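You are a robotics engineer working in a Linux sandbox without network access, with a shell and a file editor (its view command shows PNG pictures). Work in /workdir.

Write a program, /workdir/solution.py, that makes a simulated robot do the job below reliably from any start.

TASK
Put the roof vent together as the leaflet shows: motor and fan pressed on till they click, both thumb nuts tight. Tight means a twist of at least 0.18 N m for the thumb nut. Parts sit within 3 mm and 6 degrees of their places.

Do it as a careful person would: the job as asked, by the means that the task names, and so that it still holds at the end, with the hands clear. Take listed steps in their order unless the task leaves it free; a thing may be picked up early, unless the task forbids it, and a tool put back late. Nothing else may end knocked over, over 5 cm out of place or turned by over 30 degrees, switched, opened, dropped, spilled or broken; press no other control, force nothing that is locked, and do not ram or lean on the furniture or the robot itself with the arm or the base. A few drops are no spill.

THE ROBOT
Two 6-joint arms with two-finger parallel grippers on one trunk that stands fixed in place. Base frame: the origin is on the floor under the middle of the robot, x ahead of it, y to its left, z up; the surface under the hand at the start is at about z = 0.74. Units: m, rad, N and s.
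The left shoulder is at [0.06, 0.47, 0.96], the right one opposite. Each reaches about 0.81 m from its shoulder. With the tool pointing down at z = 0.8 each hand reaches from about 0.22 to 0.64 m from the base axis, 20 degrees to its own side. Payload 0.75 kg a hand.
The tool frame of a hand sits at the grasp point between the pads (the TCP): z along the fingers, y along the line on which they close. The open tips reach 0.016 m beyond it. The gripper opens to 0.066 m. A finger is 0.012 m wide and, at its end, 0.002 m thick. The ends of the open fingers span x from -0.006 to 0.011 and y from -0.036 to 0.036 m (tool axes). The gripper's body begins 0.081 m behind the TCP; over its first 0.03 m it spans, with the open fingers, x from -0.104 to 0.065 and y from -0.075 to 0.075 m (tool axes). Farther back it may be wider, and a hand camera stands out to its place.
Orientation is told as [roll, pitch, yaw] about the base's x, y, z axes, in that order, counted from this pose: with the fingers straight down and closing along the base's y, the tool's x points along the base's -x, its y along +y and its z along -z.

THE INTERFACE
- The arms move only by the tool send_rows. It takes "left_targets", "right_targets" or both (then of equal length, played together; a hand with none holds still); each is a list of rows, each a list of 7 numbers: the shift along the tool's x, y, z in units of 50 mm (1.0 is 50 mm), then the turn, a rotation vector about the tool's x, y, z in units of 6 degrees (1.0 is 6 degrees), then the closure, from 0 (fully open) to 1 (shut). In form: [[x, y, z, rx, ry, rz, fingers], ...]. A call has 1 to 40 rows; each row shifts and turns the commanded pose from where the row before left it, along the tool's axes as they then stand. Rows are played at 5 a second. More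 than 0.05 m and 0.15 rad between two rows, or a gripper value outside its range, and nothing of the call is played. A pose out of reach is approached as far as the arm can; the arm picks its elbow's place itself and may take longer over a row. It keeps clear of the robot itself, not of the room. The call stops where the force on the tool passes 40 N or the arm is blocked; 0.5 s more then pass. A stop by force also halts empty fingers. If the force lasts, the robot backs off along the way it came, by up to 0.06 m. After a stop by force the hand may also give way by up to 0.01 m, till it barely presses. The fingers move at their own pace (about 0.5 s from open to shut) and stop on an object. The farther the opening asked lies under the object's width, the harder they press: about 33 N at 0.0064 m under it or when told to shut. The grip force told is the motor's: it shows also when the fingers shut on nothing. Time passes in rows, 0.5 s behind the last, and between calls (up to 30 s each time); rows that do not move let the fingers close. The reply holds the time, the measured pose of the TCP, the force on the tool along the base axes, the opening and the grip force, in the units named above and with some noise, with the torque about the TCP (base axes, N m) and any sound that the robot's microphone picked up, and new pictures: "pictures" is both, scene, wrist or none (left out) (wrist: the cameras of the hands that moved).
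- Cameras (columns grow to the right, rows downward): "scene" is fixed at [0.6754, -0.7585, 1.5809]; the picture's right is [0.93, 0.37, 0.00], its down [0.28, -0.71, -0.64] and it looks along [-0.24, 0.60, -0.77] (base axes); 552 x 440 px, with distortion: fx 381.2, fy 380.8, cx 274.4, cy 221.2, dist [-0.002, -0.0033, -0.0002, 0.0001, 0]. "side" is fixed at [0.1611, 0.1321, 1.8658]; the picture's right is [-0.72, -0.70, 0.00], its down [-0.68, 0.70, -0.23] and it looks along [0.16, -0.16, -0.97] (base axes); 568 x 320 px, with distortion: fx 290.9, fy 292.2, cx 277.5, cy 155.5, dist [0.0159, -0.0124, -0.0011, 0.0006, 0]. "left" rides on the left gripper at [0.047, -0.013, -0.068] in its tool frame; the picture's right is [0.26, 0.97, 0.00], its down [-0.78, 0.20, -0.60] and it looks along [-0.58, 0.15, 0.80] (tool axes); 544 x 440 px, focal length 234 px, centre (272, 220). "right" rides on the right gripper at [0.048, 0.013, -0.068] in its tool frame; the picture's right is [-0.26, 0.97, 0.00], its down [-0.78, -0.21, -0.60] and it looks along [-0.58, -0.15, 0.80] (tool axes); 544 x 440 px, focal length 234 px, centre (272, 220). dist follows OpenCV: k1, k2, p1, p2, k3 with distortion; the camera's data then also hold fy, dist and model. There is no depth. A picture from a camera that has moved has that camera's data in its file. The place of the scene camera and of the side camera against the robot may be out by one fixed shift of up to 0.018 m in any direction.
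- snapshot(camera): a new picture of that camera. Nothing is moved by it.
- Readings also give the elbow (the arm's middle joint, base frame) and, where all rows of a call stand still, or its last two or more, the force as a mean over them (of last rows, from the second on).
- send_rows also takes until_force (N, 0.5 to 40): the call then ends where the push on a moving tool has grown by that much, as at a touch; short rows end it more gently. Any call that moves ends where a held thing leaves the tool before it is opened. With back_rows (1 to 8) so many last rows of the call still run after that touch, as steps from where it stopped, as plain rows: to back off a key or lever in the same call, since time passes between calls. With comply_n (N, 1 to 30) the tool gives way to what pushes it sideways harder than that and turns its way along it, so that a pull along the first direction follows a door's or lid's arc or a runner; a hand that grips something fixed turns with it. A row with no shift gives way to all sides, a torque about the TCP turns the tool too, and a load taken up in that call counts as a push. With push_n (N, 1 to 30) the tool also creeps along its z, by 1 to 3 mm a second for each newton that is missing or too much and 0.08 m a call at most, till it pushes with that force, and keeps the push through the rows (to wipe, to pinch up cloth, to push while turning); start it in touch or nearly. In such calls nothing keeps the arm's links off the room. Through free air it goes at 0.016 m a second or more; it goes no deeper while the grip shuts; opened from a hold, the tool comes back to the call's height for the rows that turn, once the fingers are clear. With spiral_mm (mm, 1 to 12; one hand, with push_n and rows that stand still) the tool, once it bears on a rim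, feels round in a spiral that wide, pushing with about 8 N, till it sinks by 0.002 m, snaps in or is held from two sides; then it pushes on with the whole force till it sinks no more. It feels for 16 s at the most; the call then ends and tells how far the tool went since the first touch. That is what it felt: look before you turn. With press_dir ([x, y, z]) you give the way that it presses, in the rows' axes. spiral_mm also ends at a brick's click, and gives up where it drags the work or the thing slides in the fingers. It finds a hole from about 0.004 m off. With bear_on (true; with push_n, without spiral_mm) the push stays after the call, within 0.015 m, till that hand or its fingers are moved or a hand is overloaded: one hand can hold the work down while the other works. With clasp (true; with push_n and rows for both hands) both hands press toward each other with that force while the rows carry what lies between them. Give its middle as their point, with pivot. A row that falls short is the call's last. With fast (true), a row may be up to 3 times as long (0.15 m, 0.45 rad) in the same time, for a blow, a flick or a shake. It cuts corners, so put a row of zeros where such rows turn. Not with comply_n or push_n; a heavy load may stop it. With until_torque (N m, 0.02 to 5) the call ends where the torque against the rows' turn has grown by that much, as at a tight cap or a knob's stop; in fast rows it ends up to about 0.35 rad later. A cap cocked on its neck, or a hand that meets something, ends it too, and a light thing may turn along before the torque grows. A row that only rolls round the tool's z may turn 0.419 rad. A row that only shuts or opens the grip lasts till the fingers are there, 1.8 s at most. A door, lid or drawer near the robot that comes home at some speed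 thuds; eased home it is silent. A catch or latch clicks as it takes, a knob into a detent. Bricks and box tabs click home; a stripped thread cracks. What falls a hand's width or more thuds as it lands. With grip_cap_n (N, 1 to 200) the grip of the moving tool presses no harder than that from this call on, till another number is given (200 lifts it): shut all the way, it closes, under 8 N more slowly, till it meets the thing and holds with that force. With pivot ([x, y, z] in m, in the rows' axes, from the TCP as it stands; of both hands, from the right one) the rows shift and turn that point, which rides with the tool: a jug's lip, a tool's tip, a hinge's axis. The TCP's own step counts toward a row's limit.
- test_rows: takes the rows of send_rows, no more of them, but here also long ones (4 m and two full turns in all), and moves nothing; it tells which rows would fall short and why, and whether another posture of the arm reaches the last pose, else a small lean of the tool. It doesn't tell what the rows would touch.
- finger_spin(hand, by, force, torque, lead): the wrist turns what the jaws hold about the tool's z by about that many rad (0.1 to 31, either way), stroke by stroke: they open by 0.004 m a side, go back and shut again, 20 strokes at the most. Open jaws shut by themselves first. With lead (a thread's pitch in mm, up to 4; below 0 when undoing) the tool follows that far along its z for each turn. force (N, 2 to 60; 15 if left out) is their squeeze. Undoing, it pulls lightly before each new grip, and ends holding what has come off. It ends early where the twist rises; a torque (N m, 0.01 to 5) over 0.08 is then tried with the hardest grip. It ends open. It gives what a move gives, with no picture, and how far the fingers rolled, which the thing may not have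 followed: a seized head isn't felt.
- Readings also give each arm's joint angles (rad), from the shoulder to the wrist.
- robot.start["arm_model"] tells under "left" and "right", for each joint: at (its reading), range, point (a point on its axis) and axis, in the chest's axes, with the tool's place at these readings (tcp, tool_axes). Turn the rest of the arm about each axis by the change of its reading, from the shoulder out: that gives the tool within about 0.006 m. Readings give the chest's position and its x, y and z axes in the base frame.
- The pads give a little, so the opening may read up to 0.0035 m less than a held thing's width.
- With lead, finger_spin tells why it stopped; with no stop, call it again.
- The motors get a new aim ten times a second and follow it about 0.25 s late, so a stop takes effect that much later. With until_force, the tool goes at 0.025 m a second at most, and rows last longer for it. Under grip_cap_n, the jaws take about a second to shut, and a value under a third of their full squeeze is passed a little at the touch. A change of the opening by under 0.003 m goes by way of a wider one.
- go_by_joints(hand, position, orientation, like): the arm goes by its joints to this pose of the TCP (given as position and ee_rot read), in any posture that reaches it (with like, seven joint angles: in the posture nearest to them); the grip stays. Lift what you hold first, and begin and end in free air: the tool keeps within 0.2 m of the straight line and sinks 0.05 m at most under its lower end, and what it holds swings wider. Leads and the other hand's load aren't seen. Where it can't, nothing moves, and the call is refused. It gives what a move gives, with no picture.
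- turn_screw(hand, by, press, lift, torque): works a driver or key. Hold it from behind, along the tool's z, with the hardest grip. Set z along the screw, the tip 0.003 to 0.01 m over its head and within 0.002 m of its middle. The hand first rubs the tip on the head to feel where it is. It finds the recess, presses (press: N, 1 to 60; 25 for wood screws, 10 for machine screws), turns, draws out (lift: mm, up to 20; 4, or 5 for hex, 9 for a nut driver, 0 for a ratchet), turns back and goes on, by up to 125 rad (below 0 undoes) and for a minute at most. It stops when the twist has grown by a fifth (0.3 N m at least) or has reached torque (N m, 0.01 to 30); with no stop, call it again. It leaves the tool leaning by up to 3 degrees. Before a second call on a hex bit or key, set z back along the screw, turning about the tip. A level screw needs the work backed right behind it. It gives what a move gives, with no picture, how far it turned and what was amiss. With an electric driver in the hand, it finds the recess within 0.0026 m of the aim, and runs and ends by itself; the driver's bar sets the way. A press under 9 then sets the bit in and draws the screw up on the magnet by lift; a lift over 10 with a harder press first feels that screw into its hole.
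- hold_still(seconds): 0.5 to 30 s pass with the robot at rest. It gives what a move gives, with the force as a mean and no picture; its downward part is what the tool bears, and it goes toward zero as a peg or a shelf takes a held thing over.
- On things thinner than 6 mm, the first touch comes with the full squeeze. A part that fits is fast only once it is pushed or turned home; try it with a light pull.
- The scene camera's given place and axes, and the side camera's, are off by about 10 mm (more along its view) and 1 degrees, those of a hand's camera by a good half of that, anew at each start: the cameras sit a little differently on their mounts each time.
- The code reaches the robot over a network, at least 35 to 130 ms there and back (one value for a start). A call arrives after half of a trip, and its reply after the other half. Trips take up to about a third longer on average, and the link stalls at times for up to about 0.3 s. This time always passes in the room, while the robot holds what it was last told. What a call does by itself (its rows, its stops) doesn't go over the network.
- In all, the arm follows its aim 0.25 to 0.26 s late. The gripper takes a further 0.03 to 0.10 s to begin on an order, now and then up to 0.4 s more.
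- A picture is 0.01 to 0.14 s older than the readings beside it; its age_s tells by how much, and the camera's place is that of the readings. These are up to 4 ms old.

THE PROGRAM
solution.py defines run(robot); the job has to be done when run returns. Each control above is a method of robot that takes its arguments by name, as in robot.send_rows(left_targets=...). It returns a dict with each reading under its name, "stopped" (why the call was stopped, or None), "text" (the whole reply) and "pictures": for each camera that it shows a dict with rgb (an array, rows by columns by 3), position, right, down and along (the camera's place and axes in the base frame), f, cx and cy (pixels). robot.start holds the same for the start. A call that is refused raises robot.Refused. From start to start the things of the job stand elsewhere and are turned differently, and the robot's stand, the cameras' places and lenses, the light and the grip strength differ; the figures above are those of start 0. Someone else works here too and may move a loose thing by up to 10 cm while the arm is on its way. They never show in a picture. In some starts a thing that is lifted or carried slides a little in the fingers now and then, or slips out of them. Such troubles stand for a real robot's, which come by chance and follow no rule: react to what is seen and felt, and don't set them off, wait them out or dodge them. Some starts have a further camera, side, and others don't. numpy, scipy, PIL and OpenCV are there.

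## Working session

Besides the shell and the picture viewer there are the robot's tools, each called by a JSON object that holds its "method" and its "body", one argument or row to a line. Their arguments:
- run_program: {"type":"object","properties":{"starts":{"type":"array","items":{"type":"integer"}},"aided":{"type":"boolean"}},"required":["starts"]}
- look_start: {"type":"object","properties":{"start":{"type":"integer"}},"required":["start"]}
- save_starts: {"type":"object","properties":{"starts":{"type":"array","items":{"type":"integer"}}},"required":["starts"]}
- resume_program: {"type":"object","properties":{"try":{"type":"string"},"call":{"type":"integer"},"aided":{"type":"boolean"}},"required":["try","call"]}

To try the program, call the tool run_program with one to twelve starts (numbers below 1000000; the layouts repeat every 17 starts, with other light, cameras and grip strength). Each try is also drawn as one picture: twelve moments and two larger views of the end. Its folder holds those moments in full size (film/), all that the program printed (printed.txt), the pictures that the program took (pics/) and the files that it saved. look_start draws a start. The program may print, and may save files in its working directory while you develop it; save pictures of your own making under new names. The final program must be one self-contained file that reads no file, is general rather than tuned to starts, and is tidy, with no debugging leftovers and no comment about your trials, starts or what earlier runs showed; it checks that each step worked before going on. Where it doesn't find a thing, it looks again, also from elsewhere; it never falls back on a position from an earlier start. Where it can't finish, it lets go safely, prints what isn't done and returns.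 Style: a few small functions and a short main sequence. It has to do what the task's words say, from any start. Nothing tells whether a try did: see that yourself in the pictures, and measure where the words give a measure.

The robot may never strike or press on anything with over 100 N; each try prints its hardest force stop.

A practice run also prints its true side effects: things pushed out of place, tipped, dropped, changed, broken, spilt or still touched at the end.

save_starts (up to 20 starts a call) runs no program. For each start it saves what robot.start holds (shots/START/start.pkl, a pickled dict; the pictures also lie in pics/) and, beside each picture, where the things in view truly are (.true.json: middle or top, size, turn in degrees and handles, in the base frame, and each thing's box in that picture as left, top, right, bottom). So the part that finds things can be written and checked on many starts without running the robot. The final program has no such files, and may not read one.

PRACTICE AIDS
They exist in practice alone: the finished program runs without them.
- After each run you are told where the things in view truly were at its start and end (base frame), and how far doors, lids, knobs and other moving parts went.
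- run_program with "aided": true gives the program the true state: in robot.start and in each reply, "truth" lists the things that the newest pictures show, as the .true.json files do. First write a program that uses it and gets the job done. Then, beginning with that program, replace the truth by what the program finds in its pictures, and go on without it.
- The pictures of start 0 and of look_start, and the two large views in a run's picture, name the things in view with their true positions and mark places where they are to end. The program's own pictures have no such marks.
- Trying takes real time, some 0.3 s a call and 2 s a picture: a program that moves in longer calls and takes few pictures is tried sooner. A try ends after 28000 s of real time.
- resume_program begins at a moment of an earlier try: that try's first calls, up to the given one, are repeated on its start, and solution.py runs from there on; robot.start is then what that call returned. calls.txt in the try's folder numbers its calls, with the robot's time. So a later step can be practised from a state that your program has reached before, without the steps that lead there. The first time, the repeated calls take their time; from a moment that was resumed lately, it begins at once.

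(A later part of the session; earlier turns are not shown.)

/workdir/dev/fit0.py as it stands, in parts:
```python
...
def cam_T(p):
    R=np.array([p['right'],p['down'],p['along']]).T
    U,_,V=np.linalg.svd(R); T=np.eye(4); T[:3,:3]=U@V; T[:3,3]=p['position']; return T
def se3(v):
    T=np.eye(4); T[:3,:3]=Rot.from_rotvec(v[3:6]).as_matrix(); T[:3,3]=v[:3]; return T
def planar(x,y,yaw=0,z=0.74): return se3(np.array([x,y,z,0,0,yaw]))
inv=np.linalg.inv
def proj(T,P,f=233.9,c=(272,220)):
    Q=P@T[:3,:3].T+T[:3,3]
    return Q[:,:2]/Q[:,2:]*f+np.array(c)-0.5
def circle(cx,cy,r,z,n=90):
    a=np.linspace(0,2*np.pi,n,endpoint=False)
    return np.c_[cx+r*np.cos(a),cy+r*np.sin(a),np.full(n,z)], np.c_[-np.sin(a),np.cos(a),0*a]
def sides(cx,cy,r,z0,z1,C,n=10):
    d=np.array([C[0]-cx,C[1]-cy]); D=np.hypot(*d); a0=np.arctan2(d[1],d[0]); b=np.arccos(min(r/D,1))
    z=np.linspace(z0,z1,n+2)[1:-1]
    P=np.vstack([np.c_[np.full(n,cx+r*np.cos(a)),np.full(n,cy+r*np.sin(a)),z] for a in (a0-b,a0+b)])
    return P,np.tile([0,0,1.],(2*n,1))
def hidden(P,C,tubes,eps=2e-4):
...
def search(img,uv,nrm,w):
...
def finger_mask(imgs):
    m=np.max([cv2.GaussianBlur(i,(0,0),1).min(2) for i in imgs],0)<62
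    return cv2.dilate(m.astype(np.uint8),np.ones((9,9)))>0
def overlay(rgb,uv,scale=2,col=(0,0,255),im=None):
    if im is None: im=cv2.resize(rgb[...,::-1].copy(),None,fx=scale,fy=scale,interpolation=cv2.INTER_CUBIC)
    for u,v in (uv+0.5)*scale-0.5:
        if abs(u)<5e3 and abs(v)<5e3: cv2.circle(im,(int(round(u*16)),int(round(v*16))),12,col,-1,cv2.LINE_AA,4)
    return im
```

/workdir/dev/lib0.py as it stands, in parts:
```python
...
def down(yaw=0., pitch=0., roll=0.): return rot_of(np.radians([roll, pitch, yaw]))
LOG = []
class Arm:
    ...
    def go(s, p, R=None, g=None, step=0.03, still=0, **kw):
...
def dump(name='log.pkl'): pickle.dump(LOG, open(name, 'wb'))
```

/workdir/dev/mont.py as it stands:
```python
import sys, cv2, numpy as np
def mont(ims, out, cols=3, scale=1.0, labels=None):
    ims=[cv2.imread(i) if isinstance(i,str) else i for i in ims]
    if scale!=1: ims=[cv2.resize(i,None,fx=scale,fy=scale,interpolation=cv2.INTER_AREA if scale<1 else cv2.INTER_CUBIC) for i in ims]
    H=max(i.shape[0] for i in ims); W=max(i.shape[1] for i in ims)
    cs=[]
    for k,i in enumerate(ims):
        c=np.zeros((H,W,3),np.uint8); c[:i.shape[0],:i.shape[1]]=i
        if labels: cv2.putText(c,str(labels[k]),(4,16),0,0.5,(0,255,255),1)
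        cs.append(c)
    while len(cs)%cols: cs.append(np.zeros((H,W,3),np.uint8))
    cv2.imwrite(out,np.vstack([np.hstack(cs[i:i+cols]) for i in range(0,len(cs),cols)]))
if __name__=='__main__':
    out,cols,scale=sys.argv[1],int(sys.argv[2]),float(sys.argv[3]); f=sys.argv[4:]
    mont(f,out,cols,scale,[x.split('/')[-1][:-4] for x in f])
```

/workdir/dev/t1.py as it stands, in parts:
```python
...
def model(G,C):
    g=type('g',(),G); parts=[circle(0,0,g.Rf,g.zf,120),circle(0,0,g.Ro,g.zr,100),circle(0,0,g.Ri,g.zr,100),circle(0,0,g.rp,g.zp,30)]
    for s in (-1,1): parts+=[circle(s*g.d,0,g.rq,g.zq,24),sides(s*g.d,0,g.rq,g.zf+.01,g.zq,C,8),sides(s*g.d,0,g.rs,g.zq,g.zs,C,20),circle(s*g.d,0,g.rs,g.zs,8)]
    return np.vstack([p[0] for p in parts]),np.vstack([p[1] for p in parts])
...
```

View /workdir/view/m.png

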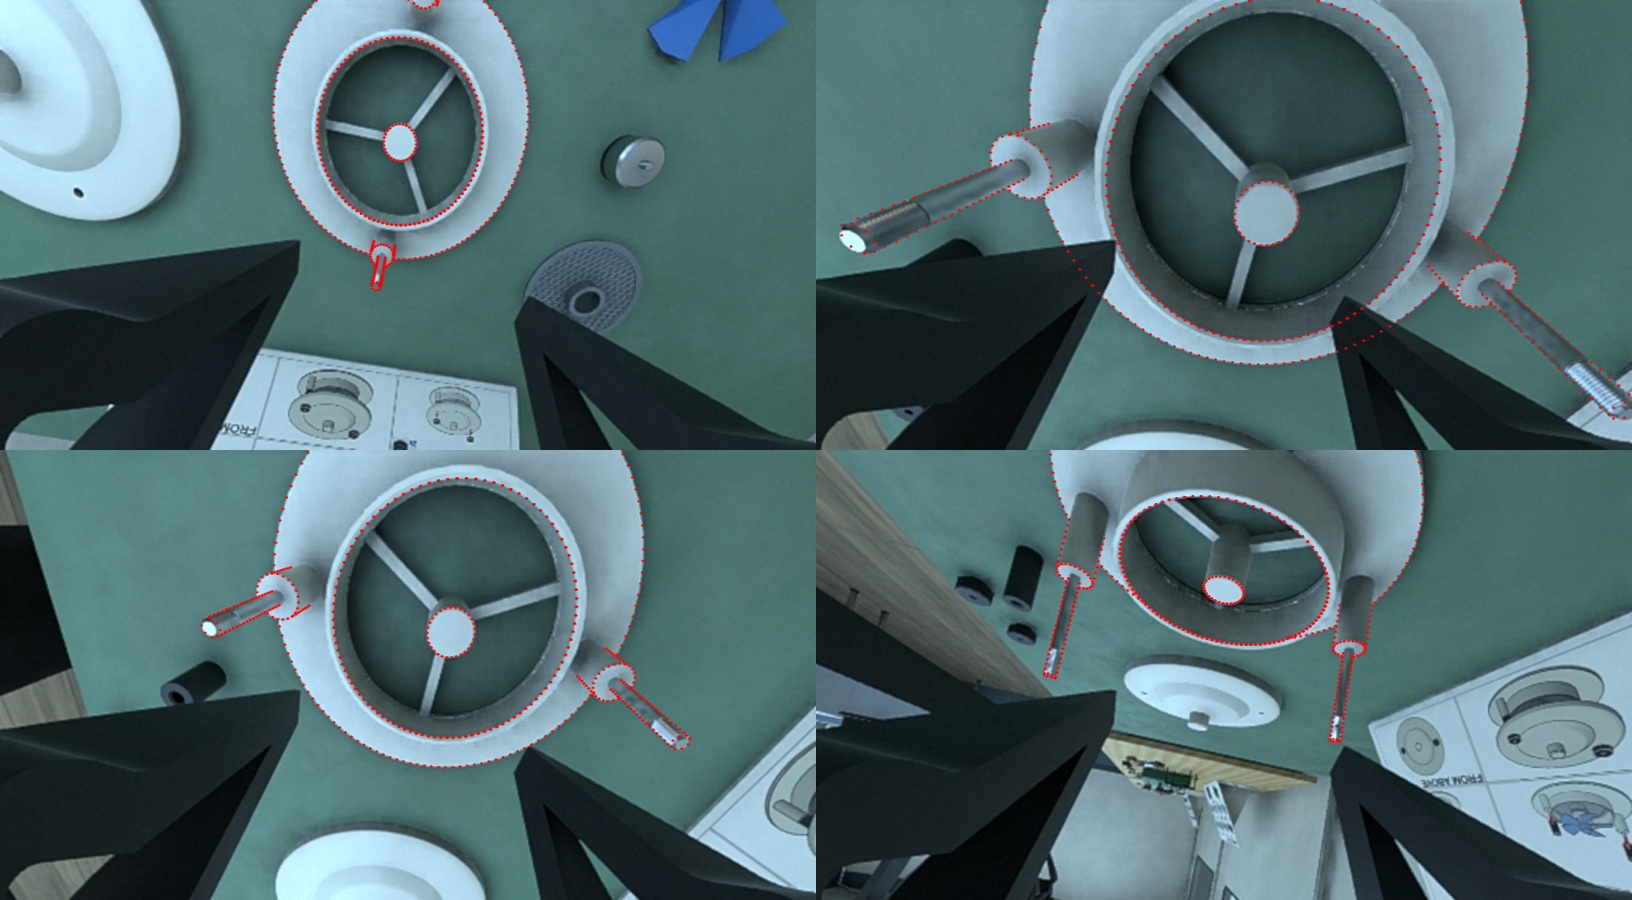

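```bash
cd /workdir/dev; cat > crop.py <<'EOF'
import cv2, numpy as np
from mont import mont
def crop(f,cx,cy,h,size=400,gamma=1.0):
    im=cv2.imread(f) if isinstance(f,str) else f
    c=cv2.getRectSubPix(im,(2*h,2*h),(cx,cy)); c=cv2.resize(c,(size,size),interpolation=cv2.INTER_CUBIC)
    return (255*(c/255.)**gamma).astype(np.uint8)
EOF
python3 -c "
from crop import *
P='../runs/003_start12/pics/'
mont([crop(P+'018_left.png',242,138,55),crop(P+'017_left.png',275,146,55),crop(P+'024_left.png',250,140,70),crop(P+'022_left.png',275,150,70),
crop(P+'044_right.png',270,140,60,gamma=.6),crop(P+'048_right.png',270,160,60,gamma=.6),crop(P+'047_right.png',270,150,60,gamma=.6),crop(P+'037_right.png',260,130,130)],'../view/m.png',4)"
```

```text
(no output)
```

View /workdir/view/m.png

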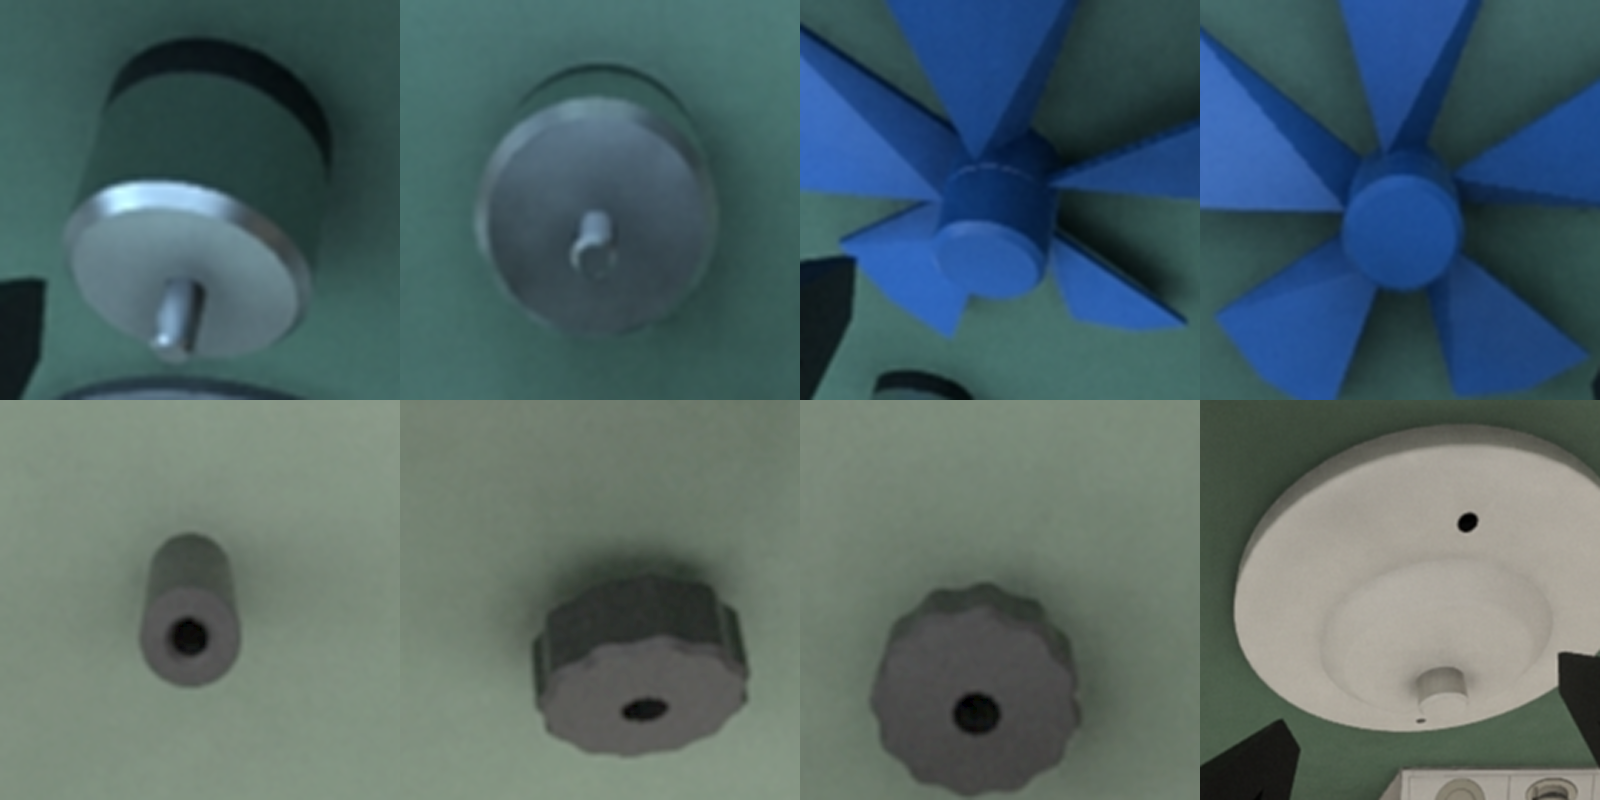

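```bash
cd /workdir/dev; cat > ba.py <<'EOF'
from fit0 import *
from mont import mont
import sys
G=dict(Rf=98.5,zf=8.5,Ro=63,Ri=59,zr=36,rp=11.8,zp=36,d=81,rq=9.3,zq=51,rs=3,zs=109, zi=1,
 Rd=105,zd=12,dh=81,rh=4,zh=14,rk=12,zk=50,
 rm=16,zm=30,rm2=17.5,zm2=28.5,rm3=18,zm3=7,rsh=2.5,
 rhub=9.5,zhub=25,
 Rs=57,zsc=3,Rs2=51,rco=16,rci=12.5,
 rsp=9,rspi=3.5,
 rn=13,rni=3,zn=4)
def shapes(G):
    g=type('g',(),G); S={}
    S['vent base']=dict(c=[(0,0,g.Rf,g.zf,120),(0,0,g.Ro,g.zr,100),(0,0,g.Ri,g.zr,100),(0,0,g.Ri,g.zi,60),(0,0,g.rp,g.zp,30)]+[(s*g.d,0,g.rq,g.zq,24) for s in (-1,1)]+[(s*g.d,0,g.rs,g.zs-1,8) for s in (-1,1)],
       w=[(s*g.d,0,g.rq,g.zf+12,g.zq,8) for s in (-1,1)]+[(s*g.d,0,g.rs,g.zq,g.zs,16) for s in (-1,1)],
       t=[(0,0,g.Ri,g.Ro,0,g.zr),(0,0,-1,g.rp,0,g.zp)]+[t for s in (-1,1) for t in [(s*g.d,0,-1,g.rq,0,g.zq),(s*g.d,0,-1,g.rs,0,g.zs)]])
    S['vent dome']=dict(c=[(0,0,g.Rd,g.zd,120),(0,0,g.Rd,0,120),(g.dh,0,g.rh,g.zh,12),(-g.dh,0,g.rh,g.zh,12),(0,0,g.rk,g.zk,30)],w=[(0,0,g.rk,35,50,6)],t=[(0,0,-1,g.Rd,0,g.zd),(0,0,-1,g.rk,0,g.zk),(0,0,-1,45,0,28)])
    S['fan motor']=dict(c=[(0,0,g.rm,g.zm,30),(0,0,g.rm2,g.zm2,30),(0,0,g.rm3,0,30),(0,0,g.rm3,g.zm3,30),(0,0,g.rsh,40.5,8)],w=[(0,0,g.rsh,g.zm,40,4)],t=[(0,0,-1,g.rm,0,g.zm),(0,0,-1,g.rm2,0,g.zm2),(0,0,-1,g.rm3,0,g.zm3),(0,0,-1,g.rsh,0,40.5)])
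    S['fan']=dict(c=[(0,0,g.rhub,g.zhub,40)],w=[(0,0,g.rhub,15,25,5)],t=[(0,0,-1,g.rhub,0,g.zhub)])
    S['fly screen']=dict(c=[(0,0,g.Rs,g.zsc,80),(0,0,g.rco,18,30),(0,0,g.rci,18,30)],w=[(0,0,g.rco,4,18,4)],t=[(0,0,-1,g.rco,0,18)])
    S['spacer']=dict(c=[(0,0,g.rsp,40,24),(0,0,g.rspi,40,12),(0,0,g.rsp,0,24)],w=[(0,0,g.rsp,0,40,10)],t=[(0,0,-1,g.rsp,0,40)])
    S['thumb nut']=dict(c=[(0,0,g.rn,15,40),(0,0,g.rni,15,12),(0,0,g.rn,g.zn,40)],w=[],t=[(0,0,-1,g.rn,g.zn,15)])
    return S
def outline(s,C):
    parts=[circle(c[0]/1e3,c[1]/1e3,c[2]/1e3,c[3]/1e3,c[4]) for c in s['c']]+[sides(*(np.array(w[:5])/1e3),C,w[5]) for w in s['w']]
    return np.vstack([p[0] for p in parts]),np.vstack([p[1] for p in parts])
def world(S,things,C,vis=False):
    Ps,Ds=[],[]
    for t in things:
        if t['name'] not in S: continue
        M=planar(*t['centre'][:2],np.radians(t['yaw'])); P,D=outline(S[t['name']],(inv(M)@np.r_[C,1])[:3])
        Ps.append(P@M[:3,:3].T+M[:3,3]); Ds.append(D@M[:3,:3].T)
    P,D=np.vstack(Ps),np.vstack(Ds)
    if not vis: return P
    tb=[]
    for t in things:
        if t['name'] not in S: continue
        M=planar(*t['centre'][:2],np.radians(t['yaw']))
        for x in np.array(S[t['name']]['t'])/1e3: tb.append((*(M@[x[0],x[1],0,1])[:2],x[2],x[3],x[4]+.74,x[5]+.74))
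    return P,D,~hidden(P,C,tb,1e-4)
def samples(S,things,t,fm):
    C=inv(t)[:3,3]; P,D,ok=world(S,things,C,True); uv=proj(t,P); tg=proj(t,P+D*1e-4)-uv; n=np.c_[-tg[:,1],tg[:,0]]/np.linalg.norm(tg,axis=1)[:,None]
    ok&=(uv>6).all(1)&(uv<[538,434]).all(1)&((P@t[2,:3]+t[2,3])>0.02); ok[ok]=~fm[uv[ok,1].astype(int),uv[ok,0].astype(int)]
    return uv,n,ok,C,P
def coarse(S,things,t,rgb,fm,span=(.05,.05,.05,.012,.012,.012),iters=6,seed=0):
    img=cv2.GaussianBlur(rgb.astype(np.float32),(0,0),1.0); rng=np.random.default_rng(seed)
    gx,gy=cv2.Sobel(img,-1,1,0)/8,cv2.Sobel(img,-1,0,1)/8
    maps=[np.minimum(np.linalg.norm(gx*np.cos(a)+gy*np.sin(a),axis=2),12)*~fm for a in np.arange(8)*np.pi/8]
    maps=np.array(maps); maps=maps-0.8*maps[(np.arange(8)+4)%8]
    uv,n,ok,C,P=samples(S,things,t,fm*False); P=P[ok]; k=np.round(np.arctan2(n[ok,1],n[ok,0])/np.pi*8).astype(int)%8
    best=np.zeros(6); sd=np.array(span)[[3,4,5,0,1,2]]
    for sig,num in [(5,3000),(3,2000),(2,1500),(1.5,1000),(1,1000),(.7,500)]:
        m=np.array([cv2.GaussianBlur(cv2.dilate(x,np.ones((int(sig)|1,)*2)),(0,0),sig) for x in maps]); cand=np.vstack([best,best+rng.normal(size=(num,6))*sd*.6]); sc=[]
        for v in cand:
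            q=np.round(proj(se3(v)@t,P)).astype(int); i=(q>=0).all(1)&(q<[544,440]).all(1); sc.append(m[k[i],q[i,1],q[i,0]].sum())
        best=cand[np.argmax(sc)]; sd=sd*.55
    return se3(best)@t
if __name__=='__main__':
    L=pickle.load(open('../runs/003_start12/log.pkl','rb')); things=L[0]['r']['truth']
    V=[(l['side'],l['r']['pictures'][l['side']],l['r']) for l in L[2:] if l['side'] in l['r']['pictures']]
    FM={s:finger_mask([p['rgb'] for a,p,_ in V if a==s]) for s in ('left','right')}
    S=shapes(G); T=[coarse(S,things,inv(cam_T(p)),p['rgb'],FM[s]) for s,p,_ in V]
    ims=[]
    for (s,p,_),t in zip(V,T):
        uv,n,ok,C,P=samples(S,things,t,FM[s]); ims.append(overlay(p['rgb'],uv[ok],.6))
    mont(ims,'../view/m.png',6,labels=range(len(ims))); pickle.dump(T,open('ba_T.pkl','wb'))
EOF
time python3 ba.py
```

```text
real	0m26.650s
user	0m26.058s
sys	0m0.600s
```

View /workdir/view/m.png

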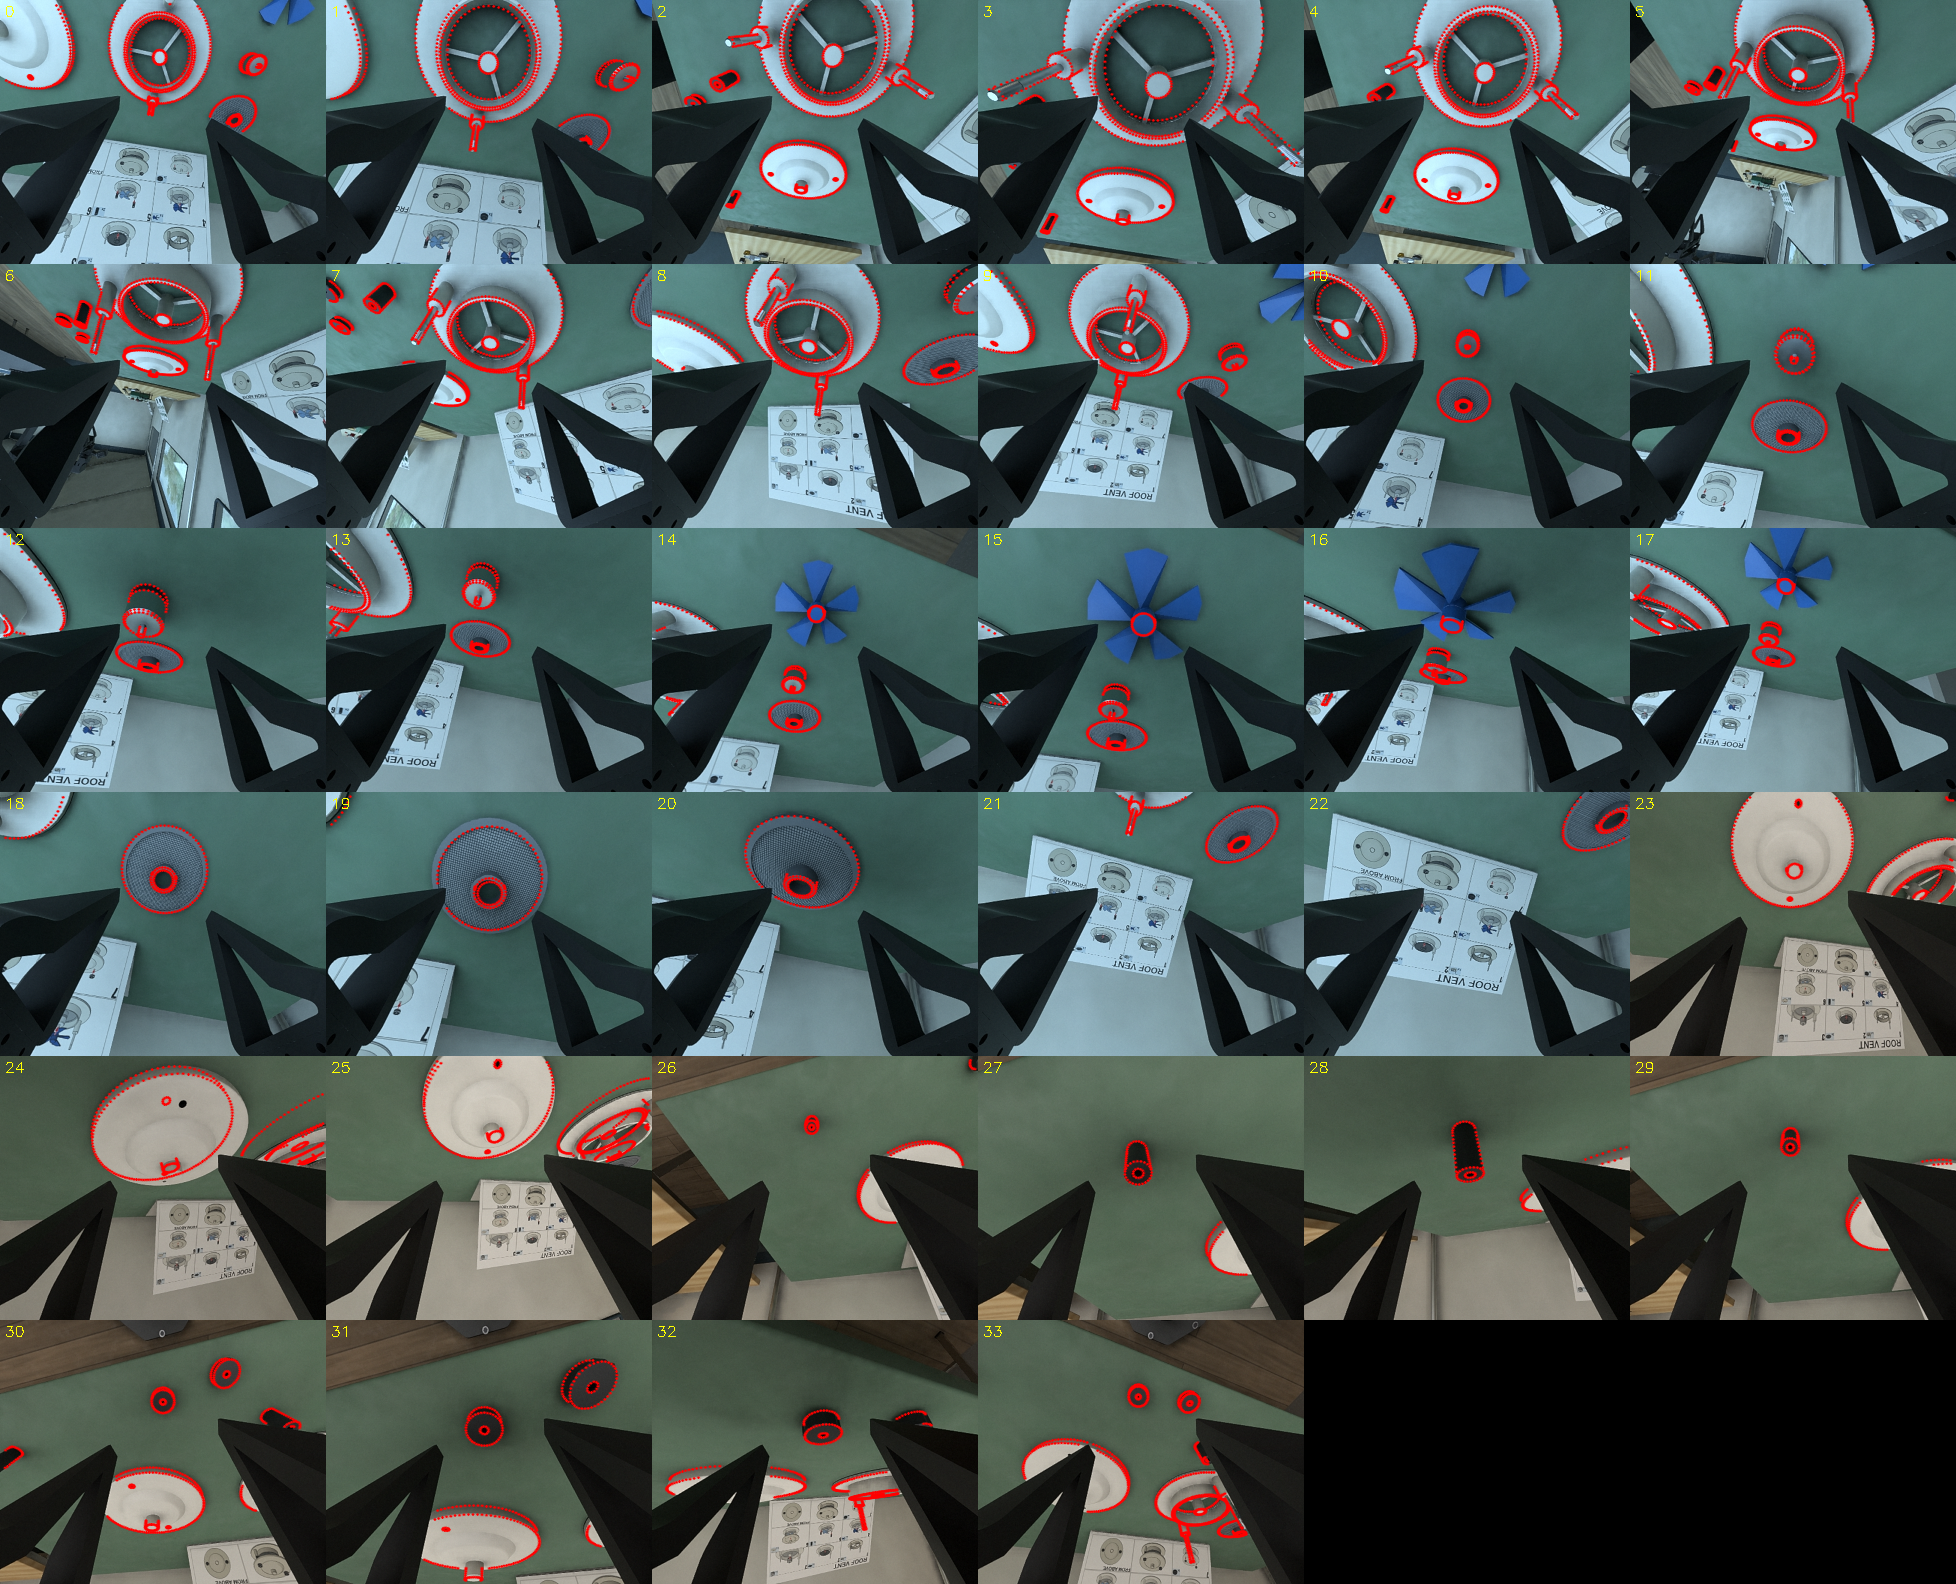

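```bash
cd /workdir/dev; cat > ba2.py <<'EOF'
from ba import *
import copy
L=pickle.load(open('../runs/003_start12/log.pkl','rb')); things=copy.deepcopy(L[0]['r']['truth']); th0=L[0]['r']['truth']
V=[(l['side'],l['r']['pictures'][l['side']],l['r']) for l in L[2:] if l['side'] in l['r']['pictures']]
FM={s:finger_mask([p['rgb'] for a,p,_ in V if a==s]) for s in ('left','right')}
T=pickle.load(open('ba_T.pkl','rb'))
for bad,good in [(19,18),(20,18),(24,23),(25,23),(28,27),(21,0),(22,0)]:
    T[bad]=T[good]@cam_T(V[good][1])@inv(cam_T(V[bad][1]))
keys=[k for k in G if k not in('zs',)]
G0=dict(G); nv=len(V); nt=len(things); nk=len(keys)
IM=[cv2.GaussianBlur(p['rgb'].astype(np.float32),(0,0),0.7) for _,p,_ in V]
for it,w in enumerate([8,6,4,3,3,2.5,2,2,2,2,1.5,1.5]):
    S=shapes(G); N=6*nv+3*nt+nk; H=np.zeros((N,N)); b=np.zeros(N); med=[]
    SS=[shapes(dict(G,**{k:G[k]+.01})) for k in keys]
    for i,((s,p,_),t) in enumerate(zip(V,T)):
        uv,n,ok,C,P=samples(S,things,t,FM[s]); off,st=search(IM[i],uv[ok],n[ok],w); n=n[ok]; uv=uv[ok]; P=P[ok]
        J=np.zeros((len(uv),N)); d=lambda q:((q-uv)*n).sum(1)
        for k in range(6): J[:,6*i+k]=d(proj(se3(np.eye(6)[k]*1e-6)@t,P))/1e-6
        if it>=3:
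          for j in range(nt):
            for k in range(3):
                th=copy.deepcopy(things)
                if k<2: th[j]['centre'][k]+=1e-5
                elif th[j]['name'] in('vent base','vent dome'): th[j]['yaw']+=1e-5
                else: continue
                J[:,6*nv+3*j+k]=d(proj(t,world(S,th,C)[ok]))/1e-5
          for k in range(nk): J[:,6*nv+3*nt+k]=d(proj(t,world(SS[k],things,C)[ok]))/.01
        W=(st>5)/(1+(off/max(w/5,.35))**2)/.5**2; H+=J.T@(J*W[:,None]); b+=J.T@(W*off); med.append(np.median(abs(off)))
        e=t@cam_T(p); e=np.r_[e[:3,3],Rot.from_matrix(e[:3,:3]).as_rotvec()]; pw=1/np.r_[[.02]*3,[.06]*3]**2
        H[range(6*i,6*i+6),range(6*i,6*i+6)]+=pw; b[6*i:6*i+6]-=pw*e
    for j in range(nt):
        e=np.r_[np.array(things[j]['centre'][:2])-th0[j]['centre'][:2],things[j]['yaw']-th0[j]['yaw']]; pw=1/np.array([.0001,.0001,.1])**2; ix=np.arange(3)+6*nv+3*j
        H[ix,ix]+=pw; b[ix]-=pw*e
    ix=np.arange(nk)+6*nv+3*nt; H[ix,ix]+=1/1.**2; b[ix]-=np.array([G[k]-G0[k] for k in keys])
    x=np.linalg.solve(H,b)
    T=[se3(x[6*i:6*i+6])@T[i] for i in range(nv)]
    for j in range(nt):
        e=x[6*nv+3*j:][:3]; things[j]['centre'][0]+=e[0]; things[j]['centre'][1]+=e[1]; things[j]['yaw']+=e[2]
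    for k,v in zip(keys,x[ix]): G[k]+=v
print(np.round(med,2)); print({k:round(float(v),2) for k,v in G.items()})
print([(t['name'],((np.array(t['centre'])-t0['centre'])*1e3).round(2)[:2].tolist(),round(t['yaw']-t0['yaw'],2)) for t,t0 in zip(things,th0)])
pickle.dump((G,T,things),open('ba2.pkl','wb'))
for i,((s,p,r),t) in enumerate(zip(V,T)):
    true=inv(t); rd=cam_T(p)
    print(i,s,((true[:3,3]-rd[:3,3])*1e3).round(1),np.degrees(Rot.from_matrix(true[:3,:3]@rd[:3,:3].T).as_rotvec()).round(2),r[s+'_joint angles'])
EOF
time python3 ba2.py
```

```text
[0.13 0.19 0.18 0.22 0.19 0.23 0.27 0.26 0.25 0.25 0.3  0.41 0.26 0.31
 0.38 0.35 0.32 0.32 0.19 0.21 0.58 0.54 0.76 0.15 0.16 0.23 0.17 0.2
 0.74 0.16 0.25 0.46 0.42 0.26]
{'Rf': 100.02, 'zf': 6.78, 'Ro': 63.91, 'Ri': 59.75, 'zr': 35.08, 'rp': 12.01, 'zp': 34.45, 'd': 81.97, 'rq': 9.47, 'zq': 49.79, 'rs': 2.96, 'zs': 109.0, 'zi': 3.54, 'Rd': 105.9, 'zd': 11.97, 'dh': 81.92, 'rh': 3.62, 'zh': 14.93, 'rk': 13.65, 'zk': 49.0, 'rm': 15.99, 'zm': 29.86, 'rm2': 17.73, 'zm2': 27.19, 'rm3': 17.67, 'zm3': 7.02, 'rsh': 2.39, 'rhub': 10.18, 'zhub': 25.48, 'Rs': 57.13, 'zsc': 3.87, 'Rs2': 51.0, 'rco': 16.69, 'rci': 12.33, 'rsp': 9.25, 'rspi': 4.02, 'rn': 13.31, 'rni': 2.91, 'zn': 4.98}
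[('vent base', [0.18, -0.14], np.float64(0.44)), ('fly screen', [-0.15, 0.18], np.float64(0.0)), ('vent dome', [-0.06, 0.26], np.float64(0.03)), ('spacer', [0.31, -0.26], np.float64(0.0)), ('spacer', [-0.3, -0.08], np.float64(0.0)), ('fan motor', [-0.06, -0.29], np.float64(0.0)), ('fan', [-0.04, 0.28], np.float64(0.0)), ('thumb nut', [-0.1, 0.26], np.float64(0.0)), ('thumb nut', [0.21, -0.2], np.float64(0.0))]
0 left [-1.   7.6  5.9] [-1.57  3.62 -1.37] [0.525, 0.946, 0.0, 0.274, 0.0, 1.934, 0.522]
1 left [0.9 4.1 9.6] [-2.06  3.2  -0.09] [0.527, 0.852, 0.0, 0.792, 0.0, 1.524, 0.524]
2 left [0.9 9.5 6.1] [-1.6   2.64  0.02] [0.618, 0.819, 0.0, 0.853, -0.007, 1.492, -0.944]
3 left [0.4 8.6 5.8] [-1.52  2.54  0.63] [0.595, 0.815, 0.0, 1.063, -0.007, 1.283, -0.972]
4 left [0.8 9.4 5.8] [-1.63  2.63  0.24] [0.595, 0.757, 0.0, 0.977, -0.007, 1.438, -0.974]
5 left [0.9 8.9 5.6] [-2.23  1.34  0.56] [0.3, 0.513, 0.0, 1.456, 0.466, 1.1, -1.464]
6 left [3.1 9.2 5.7] [-2.58  0.17  0.99] [0.096, 0.524, 0.0, 1.614, 0.899, 1.112, -1.943]
7 left [-1.2  7.1  5.5] [-1.74  1.95  0.89] [0.387, 0.319, 0.0, 1.761, 0.386, 0.759, -0.901]
8 left [-2.2  5.7  5.4] [-1.01  2.57  1.53] [0.567, 0.258, 0.0, 1.862, -0.035, 0.595, 0.063]
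9 left [-0.8  3.9  5.1] [-0.64  3.19  1.91] [0.777, 0.26, 0.0, 1.798, -0.429, 0.813, 1.025]
10 left [-0.2  2.5  7.9] [-2.58  2.31  0.68] [0.234, 0.332, 0.0, 1.614, 0.005, 1.197, 0.237]
11 left [-2.6  3.5  4.5] [-3.08  0.88  1.39] [0.229, 0.522, 0.0, 1.665, 0.007, 0.946, 0.225]
12 left [-0.5  5.5  2.2] [0.02 1.31 3.06] [0.316, 0.311, 0.0, 2.215, -0.915, 0.202, 1.183]
13 left [-2.3  4.   2. ] [-0.71  1.75  2.62] [0.318, 0.166, 0.0, 2.199, -0.503, 0.333, 0.766]
14 left [-1.4 -1.8  5.8] [-1.76  1.85  1.88] [0.309, 0.126, 0.0, 2.136, -0.002, 0.89, 0.305]
15 left [ 0.2 -0.9  4.7] [-1.51  1.77  2.29] [0.307, 0.253, 0.0, 2.185, -0.002, 0.688, 0.304]
16 left [2.  2.9 2.9] [ 0.26 -0.11  3.7 ] [0.501, 0.091, 0.0, 2.66, -1.897, 0.257, 2.351]
17 left [-3.1  1.2  1.2] [-0.47  1.75  2.98] [0.503, -0.248, 0.0, 2.608, -0.675, 0.4, 1.086]
18 left [2.5 5.1 6.5] [-3.23  2.88  0.12] [0.136, 0.815, 0.0, 0.953, 0.005, 1.381, 0.134]
19 left [1.7 3.9 6.6] [-2.72  2.86 -0.1 ] [0.134, 0.885, 0.0, 1.011, 0.005, 1.243, 0.134]
20 left [-10.2  -2.7   0.2] [ 0.15 -0.27 -0.12] [0.169, 0.525, 0.0, 1.775, -0.243, 0.358, 0.377]
21 left [ 0.7  3.3 -0.3] [-0.32  3.3   0.41] [0.621, 0.347, 0.0, 1.412, -0.435, 0.92, 0.803]
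22 left [2.7 7.2 4.8] [-1.2   3.93  0.02] [0.541, 0.588, 0.0, 1.152, -0.384, 0.904, 0.705]
23 right [ 3.3 -1.6 -8.5] [ 0.32 -0.24  3.08] [0.693, 0.635, 0.0, 0.972, -0.026, 1.368, 0.178]
24 right [ 5.3 -1.2 -7.4] [-0.71 -0.74  1.87] [0.744, 0.408, 0.0, 1.82, -0.265, 0.426, 0.436]
25 right [ 5.3 -1.3 -7.6] [-0.6  -0.8   2.14] [0.744, 0.283, 0.0, 1.724, -0.178, 0.649, 0.337]
26 right [ -1.2  -2.4 -10. ] [ 0.86 -0.    2.74] [0.599, 0.084, 0.0, 1.883, 0.005, 1.175, 0.588]
27 right [-0.  -2.7 -9.6] [ 0.54 -0.14  2.2 ] [0.599, 0.333, 0.0, 2.061, 0.009, 0.731, 0.592]
28 right [-3.9 -2.5  3. ] [-0.66  2.62  1.45] [0.813, 0.253, 0.0, 2.382, -1.25, 0.386, 1.972]
29 right [ -1.   -1.6 -10. ] [ 0.37 -0.18  2.4 ] [0.6, 0.204, 0.0, 2.011, 0.009, 0.927, 0.59]
30 right [-0.5 -3.2 -9.2] [0.74 0.59 2.86] [1.028, 0.674, 0.0, 1.227, 0.002, 1.246, 1.023]
31 right [ 0.4 -3.5 -7.9] [0.83 0.79 2.71] [1.028, 0.789, 0.0, 1.276, 0.002, 1.068, 1.025]
32 right [ 4.3 -1.8 -8.3] [-0.98 -0.1   1.93] [1.157, 0.602, 0.0, 1.794, -0.775, 0.443, 1.295]
33 right [ 0.6 -2.8 -9.8] [0.74 0.27 2.91] [1.038, 0.637, 0.0, 1.19, -0.005, 1.318, 0.513]
real	0m33.263s
user	1m5.207s
sys	0m0.176s
```

```bash
cd /workdir/dev; cat > kin0.py <<'EOF'
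from fit0 import *
J6=[0,1,3,4,5,6]
def chain(model,q,chest=np.array([0,0,.96])):
    T=np.eye(4); T[:3,3]=chest; A,P=[],[]
    for j in J6:
        a=np.array(model['axis'][j]); a/=np.linalg.norm(a); p=np.array(model['point'][j])
        A.append(T[:3,:3]@a); P.append(T[:3,:3]@p+T[:3,3])
        E=np.eye(4); E[:3,:3]=Rot.from_rotvec(a*(q[j]-model['at'][j])).as_matrix(); E[:3,3]=p-E[:3,:3]@p; T=T@E
    M=np.eye(4); M[:3,:3]=np.array(model['tool_axes']).T; M[:3,3]=model['tcp']
    return np.array(A),np.array(P),T@M
def turn(a,p,d):
    E=np.eye(4); E[:3,:3]=Rot.from_rotvec(a*d).as_matrix(); E[:3,3]=p-E[:3,:3]@p; return E
def torques(A,P,T):
    coms=[(1,(P[1]+P[2])/2,.8),(2,P[2]*.5+P[3]*.5,.32),(3,(P[3]+P[4])/2,.41),(4,(P[4]+P[5])/2,.12),(5,T[:3,3]-.12*T[:3,2],.6)]
    return np.array([sum(A[j]@np.cross(c-P[j],[0,0,-9.81*m]) for k,c,m in coms if k>=j) for j in range(6)])
EOF
cat > k1.py <<'EOF'
from ba import *
from kin0 import *
np.set_printoptions(suppress=True,linewidth=160)
L=pickle.load(open('../runs/003_start12/log.pkl','rb')); G,T,things=pickle.load(open('ba2.pkl','rb'))
V=[(l['side'],l['r']['pictures'][l['side']],l['r']) for l in L[2:] if l['side'] in l['r']['pictures']]
FM={s:finger_mask([p['rgb'] for a,p,_ in V if a==s]) for s in ('left','right')}; S=shapes(G)
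for side in ('left','right'):
    D=[]
    for i,((s,p,r),t) in enumerate(zip(V,T)):
        if s!=side or i in(20,21,22,28): continue
        uv,n,ok,C,P=samples(S,things,t,FM[s]); uv,n,P=uv[ok],n[ok],P[ok]
        J=np.array([((proj(se3(np.eye(6)[k]*1e-6)@t,P)-uv)*n).sum(1)/1e-6 for k in range(6)]).T
        cov=inv(J.T@J/1.5**2)+np.diag([1e-4**2]*3+[5e-4**2]*3)
        A,Pj,Tt=chain(L[0]['r']['arm_model'][s],r[s+'_joint angles'])
        D.append((i,t,np.linalg.cholesky(inv(cov)).T,A,Pj,torques(A,Pj,Tt),cam_T(p),Tt,r))
    print('FK err',np.abs([d[7][:3,3]-d[8][side+'_position'] for d in D]).max(0))
    def err(x,d):
        i,t,W,A,P,tau,C=d[:7]; E=se3(x[18:24])
        for j in range(6): E=E@turn(A[j],P[j],x[j]+x[12+j]*tau[j])
        e=t@E@C@se3(x[6:12]); return np.r_[e[:3,3],Rot.from_matrix(e[:3,:3]).as_rotvec()]
    for name,sd in [('off',[.05]*6+[.006]*3+[.01]*3+[1e-6]*6+[1e-6]*6),('sag',[.05]*6+[.006]*3+[.01]*3+[.02]*6+[1e-6]*6),('base',[.05]*6+[.006]*3+[.01]*3+[.02]*6+[.01]*6)]:
        s=least_squares(lambda x:np.concatenate([d[2]@err(x,d) for d in D]+[x/sd]),np.zeros(24),loss='soft_l1')
        print(side,name,round(s.cost,1),'\n off deg',np.degrees(s.x[:6]).round(2),'mount',(s.x[6:9]*1e3).round(1),np.degrees(s.x[9:12]).round(2),'sag deg/Nm',np.degrees(s.x[12:18]).round(2),'base',(s.x[18:]*1e3).round(1))
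        if name=='sag':
            for d in D: e=err(s.x,d); print('   ',d[0],(e[:3]*1e3).round(1),np.degrees(e[3:]).round(2),np.linalg.norm(d[2]@e).round(1),d[5].round(2))
EOF
python3 k1.py
```

```text
FK err [0.00038129 0.00082849 0.00066774]
left off 261.8 
 off deg [-1.48  0.14 -0.45  3.11  1.35 -1.4 ] mount [-1.7  0.6 -5.7] [ 0.49 -0.04  0.3 ] sag deg/Nm [-0. -0. -0.  0.  0. -0.] base [ 0.  0. -0. -0.  0. -0.]
left sag 226.0 
 off deg [-1.43  0.66 -0.69  3.02  1.45 -1.41] mount [-1.5  0.6 -6. ] [ 0.42 -0.04  0.13] sag deg/Nm [-0.   -0.06  0.02  0.05  0.05 -0.01] base [ 0.  0. -0. -0.  0. -0.]
    0 [-0.7  1.4 -3.1] [-0.81 -0.5  -0.54] 33.6 [ 0.    8.27  3.22 -0.   -0.01 -0.  ]
    1 [ 0.9 -0.7 -0.4] [-0.36 -0.17 -0.3 ] 6.6 [ 0.    8.22  3.42 -0.   -0.01 -0.  ]
    2 [-0.4  0.1  0.4] [ 0.05  0.1  -0.07] 4.5 [ 0.    8.12  3.41  0.   -0.01  0.  ]
    3 [-0.1 -0.2 -0. ] [ 0.02  0.11 -0.07] 3.6 [ 0.    7.97  3.27  0.   -0.01  0.  ]
    4 [-0.8  0.3  0.4] [ 0.03  0.1  -0.03] 5.1 [ 0.    7.9   3.38  0.   -0.02  0.  ]
    5 [-0.5 -0.3  0.1] [-0.08  0.06  0.2 ] 3.5 [ 0.    6.84  3.23 -0.2   0.01 -0.  ]
    6 [-0.5 -0.4 -0.7] [-0.15  0.01  0.45] 8.3 [ 0.    6.6   2.94 -0.31 -0.13 -0.  ]
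    7 [-0.6 -0.3  0.4] [-0.16  0.13  0.15] 6.4 [ 0.    5.91  3.17 -0.12  0.13 -0.  ]
    8 [-0.8 -0.7  0.7] [-0.11  0.11  0.12] 5.6 [ 0.    5.59  3.15  0.01  0.22 -0.  ]
    9 [-1.1 -1.5 -0.1] [-0.36  0.02  0.1 ] 7.3 [ 0.    5.64  3.2   0.14  0.11 -0.  ]
    10 [-0.7 -1.2 -1.2] [-0.19  0.08 -0.25] 7.0 [ 0.    5.99  3.2  -0.   -0.    0.  ]
    11 [-2.2  2.7 -2. ] [0.85 0.99 0.45] 8.7 [ 0.    6.46  2.81 -0.    0.    0.  ]
    12 [ 0.4  0.4 -0.6] [-0.02  0.12  0.  ] 4.8 [ 0.    4.93  2.23  0.05  0.1  -0.  ]
    13 [-0.2  0.9 -0.7] [0.15 0.12 0.11] 2.9 [ 0.    4.62  2.65  0.06  0.18 -0.  ]
    14 [ 0.4  1.5 -1.2] [ 0.45 -0.17  0.01] 4.6 [ 0.    4.4   2.64  0.   -0.01 -0.  ]
    15 [ 0.5  0.8 -2.4] [ 0.36 -0.09  0.1 ] 6.6 [ 0.    4.64  2.23  0.    0.01 -0.  ]
    16 [0.2 0.3 0.6] [-0.06 -0.19  0.36] 5.5 [ 0.    3.12  1.55  0.05 -0.19 -0.  ]
    17 [-0.4  1.9 -0.6] [0.26 0.05 0.4 ] 5.7 [ 0.    2.36  2.65  0.09  0.12 -0.  ]
    18 [ 0.8 -3.  -4.7] [-1.18  0.15 -0.21] 11.0 [ 0.    8.07  3.37 -0.   -0.    0.  ]
    19 [ 1.5 -1.9 -3.8] [-1.09  0.18 -0.93] 15.9 [ 0.    8.16  3.26 -0.    0.    0.  ]
left base 145.9 
 off deg [-0.84 -1.14  0.06  2.93  1.54 -1.16] mount [-2.2  1.1 -7.1] [0.45 0.29 0.25] sag deg/Nm [-0.    0.04 -0.04 -0.52 -0.17 -0.  ] base [-5.5  0.9 -1.5 -1.3 12.   3. ]
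FK err [0.00066814 0.00063751 0.0005778 ]
right off 28.4 
 off deg [-0.35 -0.27  0.51  1.33 -0.95 -3.59] mount [-0.8 -5.3  7.5] [-0.12 -0.44 -0.37] sag deg/Nm [-0.  0.  0.  0. -0. -0.] base [-0. -0. -0.  0. -0. -0.]
right sag 24.5 
 off deg [-0.39 -0.39  0.45  1.38 -1.04 -3.64] mount [-0.5 -5.4  7.5] [-0.16 -0.46 -0.41] sag deg/Nm [ 0.    0.01  0.06  0.03 -0.24  0.  ] base [-0. -0. -0.  0. -0. -0.]
    23 [-0.4 -1.1  0.5] [-0.16  0.08  0.06] 2.4 [ 0.    7.62  3.52  0.01  0.09 -0.  ]
    24 [-0.2 -0.8  0. ] [-0.21  0.05  0.03] 1.6 [ 0.    6.13  2.98  0.05  0.24 -0.  ]
    25 [ 0.1 -1.1  0.1] [-0.09 -0.    0.06] 2.9 [ 0.    5.92  3.37  0.05  0.24 -0.  ]
    26 [-0.1  0.1 -0.2] [ 0.01 -0.01 -0.02] 0.8 [ 0.    4.71  3.17 -0.   -0.   -0.  ]
    27 [-0.1 -0.2 -0.7] [-0.1   0.04 -0.05] 3.0 [ 0.    5.15  2.35 -0.    0.01 -0.  ]
    29 [-1.1  0.5 -0.4] [0.15 0.28 0.15] 2.4 [ 0.    4.91  2.75 -0.   -0.   -0.  ]
    30 [ 0.3  0.5 -0.3] [ 0.09 -0.06 -0.02] 2.0 [ 0.    7.49  3.25 -0.   -0.    0.  ]
    31 [ 0.6 -0.7  0.2] [-0.26 -0.16 -0.03] 5.4 [ 0.    7.66  3.03 -0.    0.   -0.  ]
    32 [-0.3  0.3 -0.1] [ 0.09  0.06 -0.01] 2.0 [ 0.    6.51  2.54  0.11  0.07 -0.  ]
    33 [-0.3  0.8  0. ] [0.14 0.07 0.02] 2.5 [ 0.    7.43  3.32  0.   -0.    0.  ]
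right base 16.6 
 off deg [-0.38 -0.08  0.35  1.36 -0.98 -3.49] mount [-0.1 -4.9  7.7] [ 0.02 -0.5  -0.53] sag deg/Nm [ 0.   -0.    0.02 -0.09 -0.08  0.  ] base [ 2.8  1.7 -0.4  3.4 -4.2  1.1]
```

```bash
cd /workdir; cat > dev/e3.py <<'EOF'
def run(robot):
    L, Rr = Arm(robot, 'left'), Arm(robot, 'right')
    LOG.append(dict(side=None, r=robot.start))
    W = dict(pictures='wrist', still=3)
    Rr.go([0.30, -0.40, 1.05], down(0))
    c = np.array([0.517, 0.15, 0.90])
    L.go(c + [0, 0, .05], down(-90))
    L.cp = L.cp.copy()
    for d in [(0,0,.03),(0,0,-.03),(.02,0,0),(-.02,0,0),(0,.02,0),(0,-.02,0)]:
        L.go(c + d, down(-90)); L.go(c, down(-90), **W)
    for y, p, r in [(-80,0,0),(-100,0,0),(-90,8,0),(-90,-8,0),(-90,0,8),(-90,0,-8)]:
        L.go(c, down(y, p, r)); L.go(c, down(-90), **W)
    for k in range(6):
        L.go(L.cp + [0, -.002, 0], **W)
    for k in range(6):
        L.go(L.cp + [0, .002, 0], **W)
    # grip the post and move the base
    err = L.p - L.cp
    g = np.array([0.517, 0.182, 0.765]) - np.array([-.003, .0065, .003]) - [-.006, .006, 0]
    L.go(g + [0, 0, .08], down(-90), g=0.3, **W)
    L.go(g, down(-90), step=0.01, **W)
    r = L.go(g, g=1, **W); print(r['text'])
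    r = L.go(g + [0, 0, .06], step=0.01, **W); print(r['text'], r['truth'][0])
    L.go(g + [-0.0, 0.06, .06], down(-40), step=0.01, **W)
    r = L.go(g + [-0.0, 0.06, .0], down(-40), step=0.005, **W); print(r['text'], r['truth'][0])
    L.go(L.cp, g=0.3, still=3)
    L.go(L.cp + [0, 0, .13], **W)
    dump()
EOF
cat dev/lib0.py dev/e3.py > solution.py
```

```text
(no output)
```

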